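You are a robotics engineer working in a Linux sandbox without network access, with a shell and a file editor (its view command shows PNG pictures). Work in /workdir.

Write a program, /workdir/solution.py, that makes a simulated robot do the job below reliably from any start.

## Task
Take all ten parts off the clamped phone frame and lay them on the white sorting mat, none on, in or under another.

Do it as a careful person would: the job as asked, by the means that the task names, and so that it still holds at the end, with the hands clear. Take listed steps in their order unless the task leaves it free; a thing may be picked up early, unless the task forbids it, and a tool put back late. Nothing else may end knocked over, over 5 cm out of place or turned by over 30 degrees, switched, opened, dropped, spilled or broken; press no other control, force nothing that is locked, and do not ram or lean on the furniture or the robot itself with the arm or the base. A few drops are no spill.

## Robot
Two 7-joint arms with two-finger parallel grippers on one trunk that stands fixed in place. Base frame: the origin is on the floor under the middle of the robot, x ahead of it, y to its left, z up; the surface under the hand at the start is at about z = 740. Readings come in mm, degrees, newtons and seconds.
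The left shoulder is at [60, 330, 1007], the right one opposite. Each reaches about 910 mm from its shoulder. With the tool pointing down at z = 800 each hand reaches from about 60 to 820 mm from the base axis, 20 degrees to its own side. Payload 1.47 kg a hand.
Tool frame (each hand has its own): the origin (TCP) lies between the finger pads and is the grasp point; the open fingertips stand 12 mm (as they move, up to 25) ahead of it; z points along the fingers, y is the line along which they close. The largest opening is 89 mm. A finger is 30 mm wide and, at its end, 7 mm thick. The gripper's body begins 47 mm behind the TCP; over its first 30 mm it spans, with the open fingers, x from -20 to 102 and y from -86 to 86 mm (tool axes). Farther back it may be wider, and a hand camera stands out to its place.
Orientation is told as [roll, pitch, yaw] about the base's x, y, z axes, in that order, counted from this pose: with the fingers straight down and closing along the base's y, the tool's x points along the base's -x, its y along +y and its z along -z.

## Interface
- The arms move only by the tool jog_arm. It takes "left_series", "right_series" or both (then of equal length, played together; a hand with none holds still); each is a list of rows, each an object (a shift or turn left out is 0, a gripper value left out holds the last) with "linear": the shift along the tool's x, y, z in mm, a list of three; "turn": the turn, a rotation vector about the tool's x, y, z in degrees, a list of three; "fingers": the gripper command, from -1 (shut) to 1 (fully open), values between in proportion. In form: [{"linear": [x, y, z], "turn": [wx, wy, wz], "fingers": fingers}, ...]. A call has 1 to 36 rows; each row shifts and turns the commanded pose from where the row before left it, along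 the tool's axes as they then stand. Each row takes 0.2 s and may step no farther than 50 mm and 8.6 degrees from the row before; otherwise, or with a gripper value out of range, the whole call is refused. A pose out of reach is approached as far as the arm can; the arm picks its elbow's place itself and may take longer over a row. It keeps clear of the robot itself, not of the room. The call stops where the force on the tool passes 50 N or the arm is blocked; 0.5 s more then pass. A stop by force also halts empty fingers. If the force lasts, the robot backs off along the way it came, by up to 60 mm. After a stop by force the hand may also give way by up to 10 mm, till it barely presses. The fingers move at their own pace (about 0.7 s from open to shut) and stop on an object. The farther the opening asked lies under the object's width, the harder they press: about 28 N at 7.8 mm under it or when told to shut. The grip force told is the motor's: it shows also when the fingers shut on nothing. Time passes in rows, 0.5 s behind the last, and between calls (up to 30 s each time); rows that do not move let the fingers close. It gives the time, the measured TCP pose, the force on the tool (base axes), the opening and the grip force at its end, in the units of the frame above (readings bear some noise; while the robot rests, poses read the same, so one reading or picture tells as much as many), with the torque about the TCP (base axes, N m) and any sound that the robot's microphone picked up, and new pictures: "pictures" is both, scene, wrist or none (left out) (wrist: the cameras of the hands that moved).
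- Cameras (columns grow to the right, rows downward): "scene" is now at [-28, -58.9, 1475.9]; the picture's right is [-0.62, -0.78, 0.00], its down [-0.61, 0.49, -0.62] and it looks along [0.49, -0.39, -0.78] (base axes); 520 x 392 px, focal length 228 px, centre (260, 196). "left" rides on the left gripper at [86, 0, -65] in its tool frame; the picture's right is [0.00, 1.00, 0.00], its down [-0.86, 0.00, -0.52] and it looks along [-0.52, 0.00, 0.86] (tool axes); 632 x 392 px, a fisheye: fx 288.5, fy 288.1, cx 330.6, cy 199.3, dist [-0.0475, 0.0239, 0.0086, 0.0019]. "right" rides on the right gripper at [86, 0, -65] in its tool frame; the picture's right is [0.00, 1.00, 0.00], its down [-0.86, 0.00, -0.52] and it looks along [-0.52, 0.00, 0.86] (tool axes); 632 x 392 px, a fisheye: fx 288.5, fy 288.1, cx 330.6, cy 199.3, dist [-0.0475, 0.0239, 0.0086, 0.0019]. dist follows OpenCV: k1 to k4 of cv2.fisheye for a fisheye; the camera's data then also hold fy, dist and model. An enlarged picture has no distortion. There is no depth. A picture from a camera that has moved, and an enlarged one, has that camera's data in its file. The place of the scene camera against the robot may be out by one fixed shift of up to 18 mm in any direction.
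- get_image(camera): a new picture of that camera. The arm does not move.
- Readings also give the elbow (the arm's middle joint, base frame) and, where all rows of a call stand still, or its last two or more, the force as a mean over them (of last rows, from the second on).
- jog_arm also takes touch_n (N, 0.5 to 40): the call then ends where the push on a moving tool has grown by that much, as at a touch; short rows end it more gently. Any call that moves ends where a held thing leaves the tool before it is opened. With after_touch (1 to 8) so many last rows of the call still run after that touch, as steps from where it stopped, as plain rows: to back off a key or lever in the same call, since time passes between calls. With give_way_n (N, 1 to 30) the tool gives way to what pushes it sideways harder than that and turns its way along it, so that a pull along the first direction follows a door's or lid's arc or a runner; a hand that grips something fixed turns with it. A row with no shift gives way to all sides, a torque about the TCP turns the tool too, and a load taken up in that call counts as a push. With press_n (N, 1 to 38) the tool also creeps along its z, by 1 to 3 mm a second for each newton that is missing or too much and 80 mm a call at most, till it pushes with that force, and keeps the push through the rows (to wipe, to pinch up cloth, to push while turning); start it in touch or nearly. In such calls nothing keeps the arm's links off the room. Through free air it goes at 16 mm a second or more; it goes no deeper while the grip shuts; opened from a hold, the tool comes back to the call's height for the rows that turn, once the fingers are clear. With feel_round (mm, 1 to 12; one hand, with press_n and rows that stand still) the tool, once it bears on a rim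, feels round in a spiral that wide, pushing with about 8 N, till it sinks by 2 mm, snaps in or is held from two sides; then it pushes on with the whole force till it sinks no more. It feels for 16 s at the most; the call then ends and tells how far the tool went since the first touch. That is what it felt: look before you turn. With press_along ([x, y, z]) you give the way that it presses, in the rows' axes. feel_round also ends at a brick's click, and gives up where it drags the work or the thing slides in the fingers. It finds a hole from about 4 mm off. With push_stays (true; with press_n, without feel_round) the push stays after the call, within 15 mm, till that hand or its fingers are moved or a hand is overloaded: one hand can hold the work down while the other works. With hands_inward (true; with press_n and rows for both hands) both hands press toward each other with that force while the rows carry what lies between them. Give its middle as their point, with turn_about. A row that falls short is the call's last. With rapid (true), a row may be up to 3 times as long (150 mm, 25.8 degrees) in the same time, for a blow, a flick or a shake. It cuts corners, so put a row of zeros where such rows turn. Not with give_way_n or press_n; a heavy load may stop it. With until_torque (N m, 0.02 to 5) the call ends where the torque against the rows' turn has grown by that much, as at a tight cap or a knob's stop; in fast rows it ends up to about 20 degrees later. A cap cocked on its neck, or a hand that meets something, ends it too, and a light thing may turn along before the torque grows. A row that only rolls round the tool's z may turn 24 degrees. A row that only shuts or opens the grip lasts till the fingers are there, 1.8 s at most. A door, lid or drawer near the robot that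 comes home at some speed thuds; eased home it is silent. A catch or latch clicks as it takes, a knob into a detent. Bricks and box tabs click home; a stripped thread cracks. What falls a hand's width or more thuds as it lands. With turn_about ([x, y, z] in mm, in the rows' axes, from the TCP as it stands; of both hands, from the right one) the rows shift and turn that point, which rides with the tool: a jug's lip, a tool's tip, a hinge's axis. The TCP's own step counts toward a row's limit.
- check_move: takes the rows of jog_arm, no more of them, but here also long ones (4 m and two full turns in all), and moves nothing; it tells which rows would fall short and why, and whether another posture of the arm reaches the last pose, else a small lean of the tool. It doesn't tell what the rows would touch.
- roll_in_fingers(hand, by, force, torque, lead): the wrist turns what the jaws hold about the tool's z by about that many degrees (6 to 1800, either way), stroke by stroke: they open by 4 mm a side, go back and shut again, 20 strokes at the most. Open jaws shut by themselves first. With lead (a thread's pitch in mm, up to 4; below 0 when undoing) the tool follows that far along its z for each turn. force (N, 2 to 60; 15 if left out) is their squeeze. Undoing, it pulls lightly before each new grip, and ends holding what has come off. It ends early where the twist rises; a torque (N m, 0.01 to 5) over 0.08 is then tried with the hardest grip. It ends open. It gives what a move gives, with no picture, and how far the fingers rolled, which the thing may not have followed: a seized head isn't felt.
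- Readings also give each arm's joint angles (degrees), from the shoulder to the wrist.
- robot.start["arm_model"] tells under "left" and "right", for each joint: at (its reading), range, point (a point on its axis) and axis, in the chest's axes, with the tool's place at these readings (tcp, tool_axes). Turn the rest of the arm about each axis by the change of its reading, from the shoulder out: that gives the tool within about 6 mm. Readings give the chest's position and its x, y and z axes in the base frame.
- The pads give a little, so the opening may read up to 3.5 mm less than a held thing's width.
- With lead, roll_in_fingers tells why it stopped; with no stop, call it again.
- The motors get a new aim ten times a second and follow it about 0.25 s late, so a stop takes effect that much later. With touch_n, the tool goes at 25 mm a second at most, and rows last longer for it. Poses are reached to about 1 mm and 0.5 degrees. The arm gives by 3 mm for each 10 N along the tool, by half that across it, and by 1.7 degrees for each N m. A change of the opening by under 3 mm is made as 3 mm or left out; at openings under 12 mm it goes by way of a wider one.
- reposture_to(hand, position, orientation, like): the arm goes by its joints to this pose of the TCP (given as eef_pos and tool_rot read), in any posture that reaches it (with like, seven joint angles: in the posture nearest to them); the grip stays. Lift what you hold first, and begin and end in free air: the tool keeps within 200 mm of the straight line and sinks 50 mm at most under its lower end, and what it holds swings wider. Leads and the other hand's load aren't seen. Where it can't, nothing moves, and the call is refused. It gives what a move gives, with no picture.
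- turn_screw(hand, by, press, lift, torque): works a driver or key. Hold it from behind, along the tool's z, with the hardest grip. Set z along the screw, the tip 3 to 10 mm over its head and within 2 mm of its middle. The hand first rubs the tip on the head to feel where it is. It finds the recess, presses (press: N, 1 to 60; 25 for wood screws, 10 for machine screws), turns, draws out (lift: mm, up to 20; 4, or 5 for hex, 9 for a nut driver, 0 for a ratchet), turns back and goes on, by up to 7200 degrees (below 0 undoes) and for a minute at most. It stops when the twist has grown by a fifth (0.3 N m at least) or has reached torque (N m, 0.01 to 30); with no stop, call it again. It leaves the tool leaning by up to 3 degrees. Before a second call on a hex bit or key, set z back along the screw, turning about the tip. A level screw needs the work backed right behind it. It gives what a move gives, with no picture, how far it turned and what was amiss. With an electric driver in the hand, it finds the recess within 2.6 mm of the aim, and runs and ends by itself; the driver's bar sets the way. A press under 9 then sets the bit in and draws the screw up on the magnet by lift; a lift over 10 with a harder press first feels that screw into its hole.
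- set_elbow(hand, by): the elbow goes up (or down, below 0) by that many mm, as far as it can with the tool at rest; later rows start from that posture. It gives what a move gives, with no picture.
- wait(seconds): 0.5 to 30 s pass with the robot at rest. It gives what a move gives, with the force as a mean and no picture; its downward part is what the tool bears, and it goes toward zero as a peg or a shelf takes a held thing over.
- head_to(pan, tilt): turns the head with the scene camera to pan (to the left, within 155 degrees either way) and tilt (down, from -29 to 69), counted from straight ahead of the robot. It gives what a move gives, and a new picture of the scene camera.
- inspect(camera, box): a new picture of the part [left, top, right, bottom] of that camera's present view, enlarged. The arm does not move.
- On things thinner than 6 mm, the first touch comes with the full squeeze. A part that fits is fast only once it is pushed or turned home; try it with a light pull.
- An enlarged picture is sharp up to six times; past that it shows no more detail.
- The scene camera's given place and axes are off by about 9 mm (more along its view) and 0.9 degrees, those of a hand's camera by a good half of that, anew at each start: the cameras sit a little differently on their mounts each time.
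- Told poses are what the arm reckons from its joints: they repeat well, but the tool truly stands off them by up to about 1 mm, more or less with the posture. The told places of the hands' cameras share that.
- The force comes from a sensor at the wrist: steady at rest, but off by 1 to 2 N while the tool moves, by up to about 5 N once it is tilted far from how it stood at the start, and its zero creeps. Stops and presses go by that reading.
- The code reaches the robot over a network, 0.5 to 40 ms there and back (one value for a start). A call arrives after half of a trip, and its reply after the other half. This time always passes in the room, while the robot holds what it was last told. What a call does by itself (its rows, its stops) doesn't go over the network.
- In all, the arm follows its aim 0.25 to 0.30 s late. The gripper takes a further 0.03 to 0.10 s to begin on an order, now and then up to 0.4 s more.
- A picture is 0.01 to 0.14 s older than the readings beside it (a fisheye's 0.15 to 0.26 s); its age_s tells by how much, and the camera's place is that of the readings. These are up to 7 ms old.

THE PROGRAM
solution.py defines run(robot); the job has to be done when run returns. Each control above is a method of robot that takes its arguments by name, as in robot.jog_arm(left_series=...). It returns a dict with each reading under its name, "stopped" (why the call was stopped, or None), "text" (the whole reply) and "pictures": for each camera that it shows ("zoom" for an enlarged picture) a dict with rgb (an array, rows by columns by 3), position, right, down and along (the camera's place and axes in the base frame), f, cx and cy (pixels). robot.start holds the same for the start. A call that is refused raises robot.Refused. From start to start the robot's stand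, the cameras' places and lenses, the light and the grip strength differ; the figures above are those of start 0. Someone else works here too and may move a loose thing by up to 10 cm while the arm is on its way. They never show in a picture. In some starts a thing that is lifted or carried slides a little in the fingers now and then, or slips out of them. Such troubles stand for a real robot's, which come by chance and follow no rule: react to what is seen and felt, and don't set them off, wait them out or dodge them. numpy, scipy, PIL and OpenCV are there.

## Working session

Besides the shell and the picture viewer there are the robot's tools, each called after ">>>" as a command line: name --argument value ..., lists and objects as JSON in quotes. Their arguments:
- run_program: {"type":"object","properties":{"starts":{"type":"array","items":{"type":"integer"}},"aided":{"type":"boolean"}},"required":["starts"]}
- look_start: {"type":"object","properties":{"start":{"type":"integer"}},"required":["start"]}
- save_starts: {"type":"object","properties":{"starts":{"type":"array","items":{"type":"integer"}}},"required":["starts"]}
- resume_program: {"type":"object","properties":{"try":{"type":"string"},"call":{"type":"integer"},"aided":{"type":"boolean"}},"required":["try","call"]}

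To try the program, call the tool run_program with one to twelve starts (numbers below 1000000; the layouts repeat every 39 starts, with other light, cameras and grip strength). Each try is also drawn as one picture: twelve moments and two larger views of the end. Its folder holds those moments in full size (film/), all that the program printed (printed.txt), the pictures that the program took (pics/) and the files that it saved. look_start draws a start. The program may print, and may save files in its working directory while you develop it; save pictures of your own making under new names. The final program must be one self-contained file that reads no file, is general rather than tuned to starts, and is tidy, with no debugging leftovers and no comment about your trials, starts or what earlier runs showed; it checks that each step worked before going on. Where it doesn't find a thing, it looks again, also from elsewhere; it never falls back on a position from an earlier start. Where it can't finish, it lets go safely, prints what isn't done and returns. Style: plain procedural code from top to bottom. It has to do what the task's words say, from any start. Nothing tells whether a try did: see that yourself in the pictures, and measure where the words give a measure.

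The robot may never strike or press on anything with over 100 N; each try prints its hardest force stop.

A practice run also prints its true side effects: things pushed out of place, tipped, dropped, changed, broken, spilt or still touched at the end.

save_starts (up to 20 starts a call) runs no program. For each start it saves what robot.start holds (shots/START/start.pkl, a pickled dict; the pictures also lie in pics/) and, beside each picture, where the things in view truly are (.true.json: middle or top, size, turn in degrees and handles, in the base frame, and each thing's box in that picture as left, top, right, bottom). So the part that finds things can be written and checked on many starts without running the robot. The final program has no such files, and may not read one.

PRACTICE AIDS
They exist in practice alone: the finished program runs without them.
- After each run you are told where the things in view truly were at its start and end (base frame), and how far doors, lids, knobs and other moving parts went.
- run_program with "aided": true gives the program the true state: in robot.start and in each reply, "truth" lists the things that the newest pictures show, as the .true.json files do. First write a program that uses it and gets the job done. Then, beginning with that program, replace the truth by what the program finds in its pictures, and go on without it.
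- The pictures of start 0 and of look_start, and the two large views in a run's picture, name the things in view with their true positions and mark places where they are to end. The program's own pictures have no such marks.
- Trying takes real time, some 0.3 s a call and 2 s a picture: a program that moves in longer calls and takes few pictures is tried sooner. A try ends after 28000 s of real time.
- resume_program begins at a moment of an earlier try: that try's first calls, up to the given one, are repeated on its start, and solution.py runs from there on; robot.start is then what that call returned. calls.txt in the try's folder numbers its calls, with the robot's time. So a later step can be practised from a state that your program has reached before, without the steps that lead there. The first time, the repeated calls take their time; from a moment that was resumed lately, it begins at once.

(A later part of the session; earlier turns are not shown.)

>>> run_program --starts '[4,9]'

```text
start 4: the program ran to its end; ended at 321 s after 182 calls; force stops 0; side effects: none; picture: runs/021_start4/film.png
truly, at the start (base frame, mm): white sorting mat top [858.0, -132.0, 740.0], turned 135.0 degrees; blue charging board middle [618.0, 140.0, 764.0], turned -45.0 degrees; vibration motor middle [594.0, 116.0, 764.0], turned -45.0 degrees; green main board middle [682.0, 66.0, 764.0], turned -45.0 degrees; earpiece middle [704.0, 44.0, 764.0], turned -45.0 degrees; large camera module middle [720.0, 59.0, 765.0], turned -45.0 degrees; black pouch battery middle [645.0, 103.0, 764.0], turned -45.0 degrees; orange ribbon connector middle [644.0, 94.0, 768.0], turned -45.0 degrees; loudspeaker module middle [624.0, 146.0, 768.0], turned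 -45.0 degrees; antenna cover middle [694.0, 78.0, 768.0], turned -45.0 degrees; clamped phone frame middle [657.0, 91.0, 755.0], turned -45.0 degrees; blue work board middle [653.0, 88.0, 743.0], turned -45.0 degrees
truly, at the end (base frame, mm): white sorting mat top [858.0, -132.0, 740.0], turned 135.0 degrees; blue charging board middle [891.0, -210.0, 741.0], turned -91.0 degrees; vibration motor middle [733.0, -141.0, 742.0], turned -45.0 degrees; green main board middle [824.0, -30.0, 741.0], turned -45.0 degrees; earpiece middle [863.0, -273.0, 742.0], turned -45.0 degrees; small camera module middle [851.0, -183.0, 743.0], turned 45.0 degrees; large camera module middle [846.0, -142.0, 744.0], turned -45.0 degrees; black pouch battery middle [767.0, -85.0, 743.0], turned -45.0 degrees; orange ribbon connector middle [795.0, -137.0, 742.0], turned 45.0 degrees; loudspeaker module middle [795.0, -193.0, 742.0], turned -45.0 degrees; antenna cover middle [835.0, -232.0, 742.0], turned -45.0 degrees; clamped phone frame middle [654.0, 89.0, 755.0], turned -45.0 degrees; blue work board middle [653.0, 88.0, 743.0], turned -45.0 degrees
[]
 350s

start 9: the program ran to its end; ended at 506 s after 331 calls; force stops 0; side effects: none; picture: runs/021_start9/film.png
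truly, at the start (base frame, mm): white sorting mat top [788.0, -61.0, 740.0], turned 135.0 degrees; blue charging board middle [547.0, 211.0, 764.0], turned -45.0 degrees; vibration motor middle [523.0, 187.0, 764.0], turned -45.0 degrees; green main board middle [612.0, 136.0, 764.0], turned -45.0 degrees; earpiece middle [634.0, 115.0, 764.0], turned -45.0 degrees; small camera module middle [619.0, 100.0, 765.0], turned -45.0 degrees; large camera module middle [649.0, 130.0, 765.0], turned -45.0 degrees; black pouch battery middle [574.0, 174.0, 764.0], turned -45.0 degrees; orange ribbon connector middle [573.0, 165.0, 768.0], turned -45.0 degrees; loudspeaker module middle [554.0, 217.0, 768.0], turned -45.0 degrees; antenna cover middle [624.0, 148.0, 768.0], turned -45.0 degrees; clamped phone frame middle [586.0, 162.0, 755.0], turned -45.0 degrees; blue work board middle [583.0, 158.0, 743.0], turned -45.0 degrees
truly, at the end (base frame, mm): white sorting mat top [788.0, -61.0, 740.0], turned 135.0 degrees; blue charging board middle [787.0, -49.0, 741.0], turned -45.0 degrees; vibration motor middle [736.0, -88.0, 742.0], turned -45.0 degrees; green main board middle [611.0, 136.0, 764.0], turned -45.0 degrees; earpiece middle [633.0, 114.0, 764.0], turned -45.0 degrees; small camera module middle [618.0, 99.0, 765.0], turned -45.0 degrees; large camera module middle [815.0, -145.0, 744.0], turned -45.0 degrees; black pouch battery middle [628.0, 110.0, 770.0], turned -41.0 degrees; orange ribbon connector middle [725.0, -133.0, 742.0], turned -45.0 degrees; loudspeaker module middle [793.0, -190.0, 742.0], turned -45.0 degrees; antenna cover middle [775.0, -116.0, 742.0], turned -45.0 degrees; clamped phone frame middle [585.0, 161.0, 755.0], turned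 -45.0 degrees; blue work board middle [583.0, 158.0, 743.0], turned -45.0 degrees
['battery', 'main board', 'small camera', 'earpiece']
carry:batte take_hold:main  take_hold:small take_hold:small take_hold:small take_hold:small take_hold:small take_hold:small take_hold:small take_hold:small take_hold:main  take_hold:main  take_hold:earpi take_hold:main  take_hold:main  take_hold:main  take_hold:main  take_hold:main  take_hold:earpi take_hold:earpi take_hold:earpi take_hold:earpi take_hold:earpi take_hold:earpi take_hold:earpi 667s
```

```bash
cd /workdir && ls && ls runs | tail -20 && wc -l src/*.py dev/tail.py && cat dev/build.sh && cut -c1-220 runs/021_start9/log.txt | head -120
```

```text
__pycache__
body.py
dev
lib0.py
mont.py
pics
runs
shots
solution.py
src
start0
survey.py
survey2.py
v
011_start0
012_start0
013_start0
014_start10
014_start15
014_start18
014_start20
014_start5
014_start8
015_start0
015_start4
016_start0
016_start4
017_start0
018_start0
019_start0
020_start0
020_start4
021_start4
021_start9
   66 src/a_geometry.py
  115 src/b_shapes.py
  154 src/c_motion.py
  161 src/d_vision.py
  188 src/e_plan.py
  125 src/f_survey.py
  121 src/h_work.py
   52 dev/tail.py
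  982 total
#!/bin/sh
# dev build: sh dev/build.sh [extra tail]; final build: sh dev/build.sh final
cd /workdir
if [ "$1" = final ]; then cat src/*.py > solution.py; else cat src/*.py dev/tail.py $1 > solution.py; fi
python -m py_compile solution.py && wc -l solution.py
    2    sheet board [581. 173. 740.] 0.96
    5    jog t7 n20 o88.9 tcp [  0.42  23.76 193.1 ] miss [ 0.14  0.01 -0.23] low 178.6 w88.8 F [-0.2, -0.1, 0.1] q [47 44 -5 62  4 67 -2] el 1181 
    7    view 0
    7    fit frame 11 d [ 0.28 -0.23 -1.29] [ 0.    0.   -1.01] mount [0. 0. 0.] [0. 0. 0.] s0.27
    8    fit frame 11 d [-0.07 -0.34 -1.25] [ 0.    0.   -0.63] mount [0. 0. 0.] [0. 0. 0.] s0.30
    8    fit frame 11 d [-0.15  0.09  1.75] [0.  0.  1.3] mount [0. 0. 0.] [0. 0. 0.] s0.28
    8    fit frame 11 d [ 0.18  1.1  -0.18] [ 0.    0.   -2.95] mount [0. 0. 0.] [0. 0. 0.] s0.61
    8    fit frame 11 d [ 0.17 -0.4  -0.17] [0.   0.   2.96] mount [0. 0. 0.] [0. 0. 0.] s0.61
    8    fit frame 11 d [ 0.18 -0.39 -0.21] [0.   0.   0.02] mount [0. 0. 0.] [0. 0. 0.] s0.61
   11    jog t12 n13 o88.9 tcp [-44.26 -13.39 124.6 ] miss [-0.32  0.59  0.5 ] low 105.1 w88.8 F [0.2, 0.0, 0.5] q [ 59  51 -20  63  18  61  82] el 1154 
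   13    view 1
   15    jog t16 n8 o88.9 tcp [ 43.92 -13.95 123.6 ] miss [ 0.01 -0.25 -0.41] low 106.1 w88.8 F [0.1, -0.1, 0.2] q [ 46  50 -11  62  10  60  26] el 1154 
   16    view 2
   19    jog t20 n10 o88.9 tcp [-44.4  -13.95 124.1 ] miss [ 0.11 -0.12  0.08] low 106.3 w88.8 F [0.1, 0.1, 0.3] q [ 47  49   0  64   0  59 -30] el 1161 
   20    view 3
   22    jog t23 n8 o88.9 tcp [ 43.77 -13.39 124.3 ] miss [ 0.02 -0.51  0.2 ] low 104.8 w88.8 F [0.0, 0.0, 0.4] q [ 34  50  10  62  -9  60 -86] el 1155 
   24    view 4
   25    fit frame 11 d [-0.62 -3.94  0.  ] [ 0.    0.   -0.07] mount [ 2.44 -0.26  0.18] [-0.68 -0.05  0.08] s0.60
   25    fit frame 11 d [ 0.05 -0.05  0.  ] [ 0.    0.   -0.03] mount [ 2.95 -0.49  0.26] [-0.74 -0.2   0.03] s0.60
   28    jog t28 n13 o88.9 tcp [ -1.17 -32.47 227.9 ] miss [0.46 0.11 0.21] low 213.4 w88.8 F [0.3, -0.2, 0.4] q [45 40 -4 63  3 69 -1] el 1200 
   30    view 5
   30    sheet board [582.61 158.61 740.  ] 0.98
   30    fit board 1 d [0.12 1.44 0.  ] [ 0.    0.   -0.03] mount [ 2.95 -0.49  0.26] [-0.74 -0.2   0.03] s0.81
   30    fit board 1 d [-1.11  1.17  0.  ] [ 0.    0.   -0.46] mount [ 2.95 -0.49  0.26] [-0.74 -0.2   0.03] s0.02
   30    sheet mat [788.61 -59.39 740.  ] 0.95
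   30    fit mat 1 d [-1.09  0.18  0.  ] [ 0.    0.   -0.04] mount [ 2.95 -0.49  0.26] [-0.74 -0.2   0.03] s0.71
   30    fit mat 1 d [5.56 1.18 0.  ] [0.  0.  0.1] mount [ 2.95 -0.49  0.26] [-0.74 -0.2   0.03] s0.37
   31    open 25 -> 24.8 F [0.2, -0.2, 0.5] tcp [ -1.24 -32.26 228.1 ]
   33    view 6
   33    fit fingers 1 d [0. 0. 0.] [0. 0. 0.] mount [ 2.79 -0.29  0.26] [-0.74 -0.2   0.03] s0.28
   34 PLAN loudspeaker seat m5.8 ov4.5 slack3.0 bears1 w17.2 (0, 0, 15) y [ 1.   -0.    0.04] tcp [-63.13  17.08  54.14] spot [ 394.97 -102.45    0.71]
   36    jog t34 n5 o37.2 tcp [-64.78   8.55  82.7 ] miss [ 0.84  0.4  -0.16] low 54.2 w38.0 F [0.0, 0.0, 0.4] q [53 51 -6 70  1 44  4] el 1149 
   38    view 7
   38    fit frame 11 d [-0.08  0.5   0.  ] [0.   0.   0.12] mount [ 2.79 -0.49  0.26] [-0.74 -0.2   0.03] s0.49
   38   aim_at loudspeaker True
   39    open 23.2 -> 24.0 F [0.2, 0.0, 0.3] tcp [-64.13   8.46  83.1 ]
   40    jog t38 n3 t6.0 tcp [-63.21  14.89  61.8 ] miss [ 0.13 -0.26  0.43] low 32.8 w24.0 F [0.3, 0.1, 0.2] q [52 54 -6 67  1 44  4] el 1135 
   42    jog t40 n10 t1.5 tcp [-63.56  17.37  54.8 ] miss [-0.51  0.48  2.48] low 25.8 w23.5 F [0.2, 0.5, 0.8] q [52 56 -6 66  1 43  4] el 1129 STOP 9 force on the tool changed by as muc
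   43    open 0 -> 17.2 F [0.0, -0.1, 0.5] tcp [-62.85  17.37  54.6 ]
   43   take_hold loudspeaker True
   46    jog t43 n5  tcp [-62.99  17.23  63.4 ] miss [-0.01 -0.59  0.59] low 34.4 w17.2 F [0.2, 0.1, 0.1] q [52 55 -6 66  1 44  4] el 1132 
   47    jog t44 n1  tcp [-62.85  16.94  70.1 ] miss [ 0.49 -0.69 -0.21] low 41.1 w17.2 F [-0.1, 0.1, 0.5] q [52 54 -6 66  1 45  4] el 1136 
   54    jog t50 n30  tcp [ 394.58 -100.47   69.6 ] miss [-1.36 -0.22 -1.73] low 40.6 w17.2 F [0.2, 0.2, 0.4] q [  9  58   2  59   7  50 -40] el 1117 
   56    jog t52 n4  tcp [ 394.79 -100.82   43.5 ] miss [-1.35 -0.48 -0.39] low 14.5 w17.2 F [0.0, 0.1, 1.0] q [  9  60   2  59   7  47 -40] el 1107 
   57    jog t54 n5 t2.5 tcp [ 394.65 -100.96   32.  ] miss [-1.09 -0.32 -0.83] low 3.0 w17.2 F [-0.1, 0.0, 0.5] q [  8  61   2  59   7  46 -40] el 1100 
   59    jog t55 n5 t2.0 tcp [ 394.65 -101.25   29.5 ] miss [-1.71 -0.48  2.62] low 0.5 w17.2 F [0.2, 0.3, 0.9] q [  8  62   2  59   7  46 -40] el 1099 STOP 4 force on the tool changed by as muc
   59   carry loudspeaker True
   60    open 24.2 -> 24.8 F [0.0, -0.1, 0.8] tcp [ 394.65 -101.25   29.6 ]
   62 PLAN ribbon connector seat m3.1 ov3.2 slack1.2 bears1 w11.2 (0, 1, 0) y [ 0.   -1.   -0.08] tcp [-62.    -8.81  50.26] spot [ 307.14 -111.44    2.07]
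   65    jog t60 n5  tcp [ 392.3  -115.74   80.2 ] miss [ 0.95 -0.    0.46] low 51.1 w24.8 F [0.3, 0.3, 0.7] q [  8  53   2  66   7  48 -41] el 1140 
   67    jog t64 n13 o31.2 tcp [-60.48 -11.63  82.2 ] miss [-1.52 -0.3   2.06] low 55.5 w30.8 F [0.1, 0.0, 0.2] q [ 56  56 -15  59  14  62  87] el 1129 
   69    view 8
   70    fit frame 10 d [-0.35 -1.19  0.  ] [0.   0.   0.26] mount [ 2.79 -0.49  0.26] [-0.74 -0.2   0.03] s0.56
   70   aim_at ribbon connector True
   71    open 13.6 -> 14.0 F [0.0, 0.0, 0.1] tcp [-62.32  -9.76  82.2 ]
   72    jog t69 n3 t6.0 tcp [-62.32  -9.47  57.8 ] miss [ 0.32 -0.07  1.34] low 31.5 w14.0 F [-0.1, 0.1, 0.2] q [ 56  58 -15  59  14  59  87] el 1119 
   74    jog t71 n9 t1.5 tcp [-62.67  -9.26  51.1 ] miss [ 0.6  -0.34  3.24] low 24.8 w14.0 F [0.2, 0.0, 0.3] q [ 56  59 -15  60  14  59  87] el 1116 STOP 9 force on the tool changed by as muc
   76    jog t72 n3 t1.5 tcp [-62.74  -9.19  51.  ] miss [0.07 0.06 2.2 ] low 24.7 w14.0 F [0.0, -0.1, 0.3] q [ 56  59 -15  59  14  59  87] el 1116 STOP 3 force on the tool changed by as muc
   78    open 0 -> 11.2 F [0.9, 0.8, -0.1] tcp [-62.67  -8.98  51.1 ]
   78   take_hold ribbon connector True
   81    jog t75 n5  tcp [-62.25  -9.26  58.7 ] miss [-0.5  -0.1  -0.29] low 32.5 w11.2 F [0.4, 0.1, 0.3] q [ 56  58 -15  59  14  60  87] el 1119 
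   83    jog t76 n2  tcp [-62.32  -9.33  71.  ] miss [-0.42 -0.12  0.26] low 44.8 w11.2 F [0.1, 0.2, 0.1] q [ 56  57 -15  59  14  61  87] el 1124 
   90    jog t80 n21  tcp [ 253.81 -113.17   72.1 ] miss [ 0.55  0.15 -0.84] low 45.9 w11.2 F [0.1, 0.0, -0.1] q [ 31  47 -16  77  16  54  56] el 1171 
   92    jog t82 n4  tcp [ 254.87 -113.25   40.6 ] miss [-0.51  0.09 -0.78] low 14.4 w11.2 F [0.0, 0.2, 0.0] q [ 30  50 -15  78  17  51  56] el 1158 
   95    jog t84 n5 t2.5 tcp [ 255.01 -112.97   30.3 ] miss [-0.65  0.43 -0.11] low 4.1 w11.2 F [0.0, 0.2, 0.3] q [ 30  51 -14  78  17  50  55] el 1154 
   97    jog t85 n6 t2.0 tcp [ 255.08 -113.04   26.5 ] miss [-0.71  0.53  2.09] low 0.3 w11.2 F [0.3, 0.2, 0.4] q [ 30  51 -14  78  17  50  55] el 1152 STOP 6 force on the tool changed by as muc
   97   carry ribbon connector True
   98    open 18.2 -> 18.0 F [0.5, -0.4, 1.2] tcp [ 254.38 -112.47   27.  ]
   99 PLAN antenna cover seat m4.0 ov3.2 slack3.0 bears1 w32.0 (0, 0, 15) y [1. 0. 0.] tcp [36.   14.43 54.49] spot [330.35 -63.9    0.  ]
  101    jog t89 n5  tcp [ 254.28 -117.49   80.  ] miss [ 0.86 -0.15  0.01] low 53.4 w18.0 F [-0.2, 0.3, 0.1] q [ 31  45 -15  79  16  54  56] el 1178 
  104    jog t92 n14 o52.0 tcp [35.63  6.23 84.  ] miss [0.27 0.36 0.63] low 58.2 w52.0 F [0.4, -0.4, 0.7] q [38 50  4 72 -2 43 -4] el 1156 
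  106    view 9
  106    fit frame 9 d [-0.37  0.26  0.  ] [0.   0.   0.08] mount [ 2.79 -0.49  0.26] [-0.74 -0.2   0.03] s0.43
  106   aim_at antenna cover True
  107    open 38.0 -> 38.0 F [0.2, 0.0, 0.4] tcp [35.8   6.12 84.1 ]
  108    jog t96 n3 t6.0 tcp [34.79 12.84 60.8 ] miss [-0.11  1.21  0.32] low 33.3 w38.0 F [0.6, -0.1, 0.6] q [38 54  4 69 -2 42 -5] el 1139 
  109    jog t97 n1  tcp [36.9  11.98 60.6 ] miss [ 0.71 -0.27  0.5 ] low 33.1 w38.0 F [0.1, -0.1, 0.2] q [37 54  4 69 -2 42 -5] el 1139 
  109    jog t98 n1  tcp [35.85 12.48 60.5 ] miss [0.65 0.17 0.43] low 33.0 w38.0 F [0.1, 0.0, 0.4] q [37 54  4 69 -2 42 -5] el 1138 
  111    jog t100 n9 t1.5 tcp [36.22 14.81 54.6 ] miss [-0.27 -0.25  2.29] low 27.1 w38.0 F [0.6, -0.2, 1.4] q [37 55  4 68 -2 42 -5] el 1133 STOP 9 force on the tool changed by as muc
  113    open 0 -> 32.0 F [0.4, -0.2, 0.8] tcp [36.15 14.74 54.6 ]
  113   take_hold antenna cover True
  116    jog t103 n5  tcp [35.16 14.89 62.6 ] miss [-0.08  1.06 -0.02] low 34.7 w32.0 F [0.3, -0.3, 0.5] q [38 54  4 68 -2 43 -5] el 1137 
  117    jog t103 n1  tcp [36.28 14.03 69.7 ] miss [ 0.93 -0.06 -0.47] low 41.8 w32.0 F [0.3, -0.3, 0.6] q [37 53  4 68 -2 43 -5] el 1139 
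  123    jog t108 n20  tcp [330.71 -67.56  70.4 ] miss [0.96 0.11 0.26] low 42.5 w32.0 F [-0.1, 0.1, 0.3] q [ 10  58   8  60   2  49 -33] el 1120 
  125    jog t109 n4  tcp [330.14 -67.69  42.4 ] miss [ 1.2   0.68 -0.09] low 14.4 w32.0 F [0.4, -0.1, 0.6] q [ 10  60   8  61   2  47 -33] el 1108 
  127    jog t111 n5 t2.5 tcp [330.29 -67.55  31.8 ] miss [0.96 0.53 0.26] low 3.9 w32.0 F [0.4, -0.2, 0.6] q [ 10  61   8  60   2  46 -33] el 1104 
  130    jog t113 n5 t2.0 tcp [330.57 -66.99  28.7 ] miss [-0.35  0.24  2.91] low 0.7 w32.0 F [0.7, -0.1, 1.0] q [ 10  61   8  60   2  46 -33] el 1101 STOP 5 force on the tool changed by as muc
  130   carry antenna cover True
  131    open 39.0 -> 38.8 F [0.3, 0.1, 0.5] tcp [330.57 -66.99  28.6 ]
  132 PLAN battery seat m2.6 ov3.3 slack0.6 bears0 w56.0 (0, 0, 8) y [1. 0. 0.] tcp [-17.     4.3   47.06] spot [226.82 -47.49   0.  ]
  134    jog t116 n5  tcp [330.97 -80.64  80.5 ] miss [-0.5  -0.52  0.38] low 53.1 w38.8 F [0.1, 0.2, 0.7] q [  9  54   8  66   2  48 -33] el 1139 
  137    jog t120 n9 o76.0 tcp [-15.86   0.97  80.2 ] miss [-1.32 -1.13  0.02] low 61.2 w76.0 F [0.1, 0.2, 0.5] q [42 55  5 61 -5 57  2] el 1132 
  138    view 10
  138    fit frame 8 d [-0.1  -0.11  0.  ] [ 0.    0.   -0.14] mount [ 2.79 -0.49  0.26] [-0.74 -0.2   0.03] s0.50
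  138   aim_at battery True
  140    open 57.2 -> 58.0 F [0.2, 0.3, 0.2] tcp [-16.85   1.65  80.2 ]
  141    jog t124 n3 t6.0 tcp [-17.48   4.27  53.8 ] miss [-0.9   0.48  0.39] low 30.4 w58.0 F [-0.2, 0.5, 0.2] q [42 58  5 60 -5 55  2] el 1118 
  142    jog t125 n1  tcp [-16.98   4.19  53.9 ] miss [-1.3   0.2   0.67] low 30.5 w58.0 F [0.0, 0.2, -0.1] q [42 58  5 60 -5 54  2] el 1119 
  142    jog t126 n1  tcp [-16.71   2.78  52.6 ] miss [ 0.01 -0.14 -0.24] low 29.2 w58.0 F [-0.1, 0.2, 0.3] q [42 58  5 61 -5 54  2] el 1120 
  143    jog t127 n1  tcp [-17.41   4.05  53.8 ] miss [-0.85  0.38  0.37] low 30.4 w58.0 F [0.2, 0.5, 0.2] q [42 58  5 60 -5 54  2] el 1119 
  144    jog t128 n1  tcp [-16.64   2.71  53.  ] miss [ 0.3  -0.16 -0.03] low 29.6 w58.0 F [0.3, 0.3, 0.0] q [42 58  5 61 -5 54  2] el 1120 
  146    jog t130 n7 t1.5 tcp [-16.63   4.12  47.  ] miss [-0.41 -0.12 -0.08] low 23.6 w58.0 F [0.0, 0.3, 0.3] q [42 58  5 60 -5 54  2] el 1115 STOP 7 force on the tool changed by as muc
  148    open 0 -> 56.0 F [0.0, 0.5, 0.3] tcp [-16.7    4.05  47.3 ]
  148   take_hold battery True
  151    jog t133 n5  tcp [-16.98   4.05  54.1 ] miss [ 0.19  0.36 -0.88] low 30.3 w56.0 F [0.1, 0.3, -0.2] q [42 58  5 60 -5 54  2] el 1120 
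  152    jog t134 n2  tcp [-16.42   3.91  69.2 ] miss [ 0.11 -0.21  0.72] low 45.4 w56.0 F [0.4, 0.4, -0.4] q [42 56  5 60 -5 56  2] el 1125 
  154    jog t136 n16  tcp [ 90.83 -16.26  68.8 ] miss [-25.83 136.5   -3.63] low 42.4 w0.0 F [0.1, 0.4, -0.1] q [32 54  6 65 -4 53 -8] el 1138 STOP 8 held thing left the tool; the comma
  154   carry battery False
  155    open 63.0 -> 63.2 F [0.1, 0.3, 0.3] tcp [ 90.83 -16.26  68.5 ]
  157 PLAN main board seat m2.3 ov3.2 slack1.2 bears0 w34.0 (0, 0, 8) y [1. 0. 0.] tcp [ 36.   -11.48  49.09] spot [266.93 -47.03   0.  ]
  158    jog t140 n1  tcp [ 90.82 -18.53  79.8 ] miss [ 0.71  0.   -0.1 ] low 57.5 w63.2 F [0.2, 0.4, 0.2] q [32 52  6 66 -4 54 -8] el 1146 
  159    jog t141 n2 o54.0 tcp [ 35.74 -15.65  80.  ] miss [-0.17  0.26 -0.02] low 55.8 w54.0 F [0.2, 0.2, -0.1] q [36 51  6 68 -5 53 -3] el 1150 
  161    view 11
  161    fit frame 7 d [0.22 0.11 0.  ] [ 0.    0.   -0.31] mount [ 2.79 -0.49  0.26] [-0.74 -0.2   0.03] s0.30
  161   aim_at main board True
  161    open 36.4 -> 37.2 F [0.0, 0.2, 0.2] tcp [ 35.9  -15.68  80.  ]
  163    jog t145 n3 t6.0 tcp [ 36.25 -12.5   59.4 ] miss [-0.42 -0.25  4.11] low 33.1 w37.2 F [0.2, 0.6, 0.5] q [36 53  6 67 -5 52 -3] el 1140 STOP 3 force on the tool changed by as muc
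  163   take_hold main board False
  165    open 36.4 -> 37.2 F [-0.2, 0.2, 0.6] tcp [ 36.46 -12.57  59.4 ]
  169 PLAN vibration motor seat m3.2 ov3.9 slack1.2 bears1 w10.0 (0, 0, 15) y [1. 0. 0.] tcp [-62.   -19.55  49.83] spot [283.11 -69.79   0.09]
```

```bash
cd /workdir && cat src/a_geometry.py src/b_shapes.py
```

```text
"""Take the ten parts off the clamped phone frame and lay them apart on the white mat."""
from itertools import product

import cv2
import numpy as np
from scipy.ndimage import minimum_filter1d
from scipy.spatial.transform import Rotation

BENCH_Z = 740.0
UP = np.array([0.0, 0.0, 1.0])
TOOL_DOWN = np.diag([-1.0, 1.0, -1.0])
FULL_OPENING = 88.9
FINGER_THICKNESS = 7.2
TIP_ROUNDING = 2.0


# ---------------------------------------------------------------- poses

def turn(vector):
    """Rotation matrices from rotation vectors in degrees."""
    return Rotation.from_rotvec(np.asarray(vector, float), degrees=True).as_matrix()


def turn_vector(matrix):
    return Rotation.from_matrix(matrix).as_rotvec(degrees=True)


def spin(angle):
    return turn([0.0, 0.0, angle])


def unit(vector):
    return vector / np.maximum(np.linalg.norm(vector, axis=-1, keepdims=True), 1e-9)


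def make_pose(axes, origin):
    pose = np.eye(4)
    pose[:3, :3] = axes
    pose[:3, 3] = origin
    return pose


def shifted(pose, shift):
    return make_pose(pose[:3, :3], pose[:3, 3] + shift)


def nudge(change, pivot):
    """The motion that turns about the pivot by change[3:] and shifts by change[:3]."""
    axes = turn(change[3:])
    return make_pose(axes, pivot - axes @ pivot + change[:3])


def to_world(pose, points):
    return np.asarray(points, float) @ pose[:3, :3].T + pose[:3, 3]


def to_local(pose, points):
    return (np.asarray(points, float) - pose[:3, 3]) @ pose[:3, :3]


def heading(vector):
    return np.degrees(np.arctan2(vector[1], vector[0]))


def wrap(angle):
    return (angle + 180.0) % 360.0 - 180.0


# ---------------------------------------------------------------- what the things look like

def block(x0, x1, y0, y1, z0, z1, colour, corner=0.0):
    """An upright prism with rounded corners; with no height it is a printed mark."""
    angles = np.radians(np.add.outer([0, 90, 180, 270], np.linspace(0, 90, 4)))
    hubs = np.array([[x1, y1], [x0, y1], [x0, y0], [x1, y0]]) - corner * np.array([[1, 1], [-1, 1], [-1, -1], [1, -1]])
    outline = (hubs[:, None] + corner * np.stack([np.cos(angles), np.sin(angles)], -1)).reshape(-1, 2)
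    outline = outline[np.linalg.norm(outline - np.roll(outline, -1, 0), axis=1) > 1e-3]
    sides = unit(np.roll(outline, -1, 0) - outline) @ [[0, -1, 0], [1, 0, 0]]
    top, bottom = (np.c_[outline, np.full(len(outline), z)] for z in (z1, z0))
    return {"top": top, "bottom": bottom, "solid": z1 > z0, "colour": colour, "corner": corner,
            "box": np.array([[x0, y0, z0], [x1, y1, z1]], float), "normals": np.vstack([UP, -UP, sides]),
            "offsets": np.r_[z1, -z0, np.sum(sides * top, axis=1)]}


def disc(x, y, radius, z0, z1, colour):
    return block(x - radius, x + radius, y - radius, y + radius, z0, z1, colour, radius)


def edge_samples(blocks, spacing):
    """Points on the edges of the blocks, and the edges' directions there."""
    points, directions = [], []
    for piece in blocks:
        top, bottom = piece["top"], piece["bottom"]
        edges = list(zip(top, np.roll(top, -1, 0)))
        if piece["solid"]:
            edges += zip(bottom, np.roll(bottom, -1, 0))
            edges += zip(bottom, top) if not piece["corner"] else []
        travelled = 0.0
        for a, b in edges:
            length = np.linalg.norm(b - a)
            count = int((travelled + length) / spacing + 0.5) - int(travelled / spacing + 0.5)
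            travelled += length
            points += [a + (b - a) * (k + 0.5) / count for k in range(count)]
            directions += [(b - a) / length] * count
    return np.array(points), np.array(directions)


def make_thing(name, blocks, spacing, pose):
    points, directions = edge_samples(blocks, spacing)
    corners = np.vstack([piece[level] for piece in blocks if piece["solid"] or len(blocks) == 1
                         for level in ("top", "bottom")])
    return {"name": name, "blocks": blocks, "points": points, "directions": directions, "pose": pose,
            "corners": corners, "box": np.array([corners.min(0), corners.max(0)])}


def outline_of(thing):
    return to_world(thing["pose"], thing["corners"])


def middle_of(thing):
    return to_world(thing["pose"], thing["box"].mean(0))


# Each part, from the top down: its seat in the frame (along, across, underside above the bench) and its blocks.
PARTS = {
    "loudspeaker": ((-62, 16, 25.8), [
        block(-8.5, 8.5, -14, 14, 0, 4.8, "black"), block(-5.8, 5.8, -10.2, 10.2, 5.1, 5.1, "metal")]),
    "ribbon connector": ((-11, -7, 25.8), [
        block(-55.5, -44.5, -5.5, 5.5, 0, 3, "metal"), block(44.5, 55.5, -5.5, 5.5, 0, 3, "metal"),
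        block(-44.5, 44.5, -5, 5, 2, 2.7, "orange")]),
    "antenna cover": ((36, 17, 25.8), [
        block(-16, 16, -13, 13, 0, 4, "black"), block(-13.9, -12, -7.8, 8.9, 4.1, 4.1, "yellow"),
        block(-12, 2.2, 7, 8.9, 4.1, 4.1, "yellow"), block(2.2, 4.1, -0.9, 8.9, 4.1, 4.1, "yellow"),
        block(4.1, 12.9, -0.9, 1, 4.1, 4.1, "yellow")]),
    "battery": ((-17, 0, 21.6), [
        block(-28, 28, -31, 31, 0, 5, "black"), block(22.4, 27.5, -29.7, 29.7, 5.4, 5.4, "yellow"),
        block(-23.8, 2.9, -26.2, -14.1, 5.6, 5.6, "metal")]),
    "main board": ((36, 0, 22.8), [
        block(-17, 17, -30, 30, 0, 1.2, "green"), block(-16.5, 16.5, -28.5, -13.8, 1.2, 3, "metal"),
        block(-16.5, 16.5, 3, 28.8, 1.2, 3, "metal"), block(-2.5, 8.5, -12.5, -1.5, 1.2, 3, "black")]),
    "charging board": ((-62, 7, 22.8), [
        block(-9, 9, -23, 23, 0, 1.2, "blue"), block(-8.6, 8.6, -6, 22, 1.2, 3, "metal"),
        block(-4.5, 6.5, -19.5, -8.5, 1.2, 3, "black")]),
    "vibration motor": ((-62, -27, 21.6), [
        disc(0, 0, 5, 0, 4.2, "metal"), disc(0, 0, 4, 4.3, 4.3, "red")]),
    "large camera": ((67, 22, 21.6), [
        block(-6.5, 6.5, -6.5, 6.5, 0, 6, "metal"), disc(0, 0, 5.4, 6, 7.7, "black"),
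        disc(0, 0, 2.6, 8, 8, "blue")]),
    "small camera": ((67, -21, 21.6), [
        block(-4.5, 4.5, -4.5, 4.5, 0, 4.5, "metal"), disc(0, 0, 3.7, 4.5, 6.1, "black"),
        disc(0, 0, 1.9, 6.4, 6.4, "blue")]),
    "earpiece": ((67, 0, 21.6), [
        block(-4.5, 4.5, -6.5, 6.5, 0, 4.5, "black"), block(-3.2, 3.2, -4.8, 4.8, 4.7, 4.7, "metal")]),
}
FRAME = [block(-108, 108, -54, 54, 6, 16, "black", 6), block(-79, 79, -39, 39, 16, 21.6, "metal", 8),
         block(-76, 76, 37, 39, 21.6, 24, "black"), block(-76, 76, -39, -37, 21.6, 24, "black"),
         block(77, 79, -36, 36, 21.6, 24, "black"), block(-79, -77, -36, 36, 21.6, 24, "black"),
         block(80.3, 91.4, -23, 23, 16, 23, "metal"), block(-91.4, -80.3, -23, 23, 16, 23, "metal"),
         disc(97, 0, 4, 16, 20.2, "metal"), disc(-97, 0, 4, 16, 20.2, "metal")]
BOARD = [block(-135, 135, -85, 85, 0, 6, "blue", 10)]
BENCH = [block(-900, 900, -900, 900, -20, 0, "metal")]
MAT = [block(-135, 135, -130, 130, 0, 0, "white", 10)]


def bracket_blocks():
    """The low brackets at the corners of the seats in the frame's floor."""
    blocks = []
    for (x, y, z), pieces in PARTS.values():
        half = pieces[0]["box"][1, :2]
        arm = np.clip(0.3 * half.min(), 2.5, 8.0)
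        for way in ([1, 1], [1, -1], [-1, 1], [-1, -1]) if z < 24 else ():
            for inward in ([arm, -0.5], [-0.5, arm]):
                low, high = np.sort([x, y] + np.array([half - inward, half + 1.3]) * way, axis=0)
                blocks.append(block(low[0], high[0], low[1], high[1], 21.6, z + 1.1, "metal"))
    return blocks


def finger_blocks(opening):
    """The two fingers and their knuckles, in the tool's frame."""
    tip = tip_length(opening)
    return [block(-15, 15, *sorted([way * opening / 2, way * (opening / 2 + thickness)]), -50, tip - back, "black")
            for way in (-1, 1) for thickness, back in ((7.2, 0), (15, 15), (45, 30))]
```

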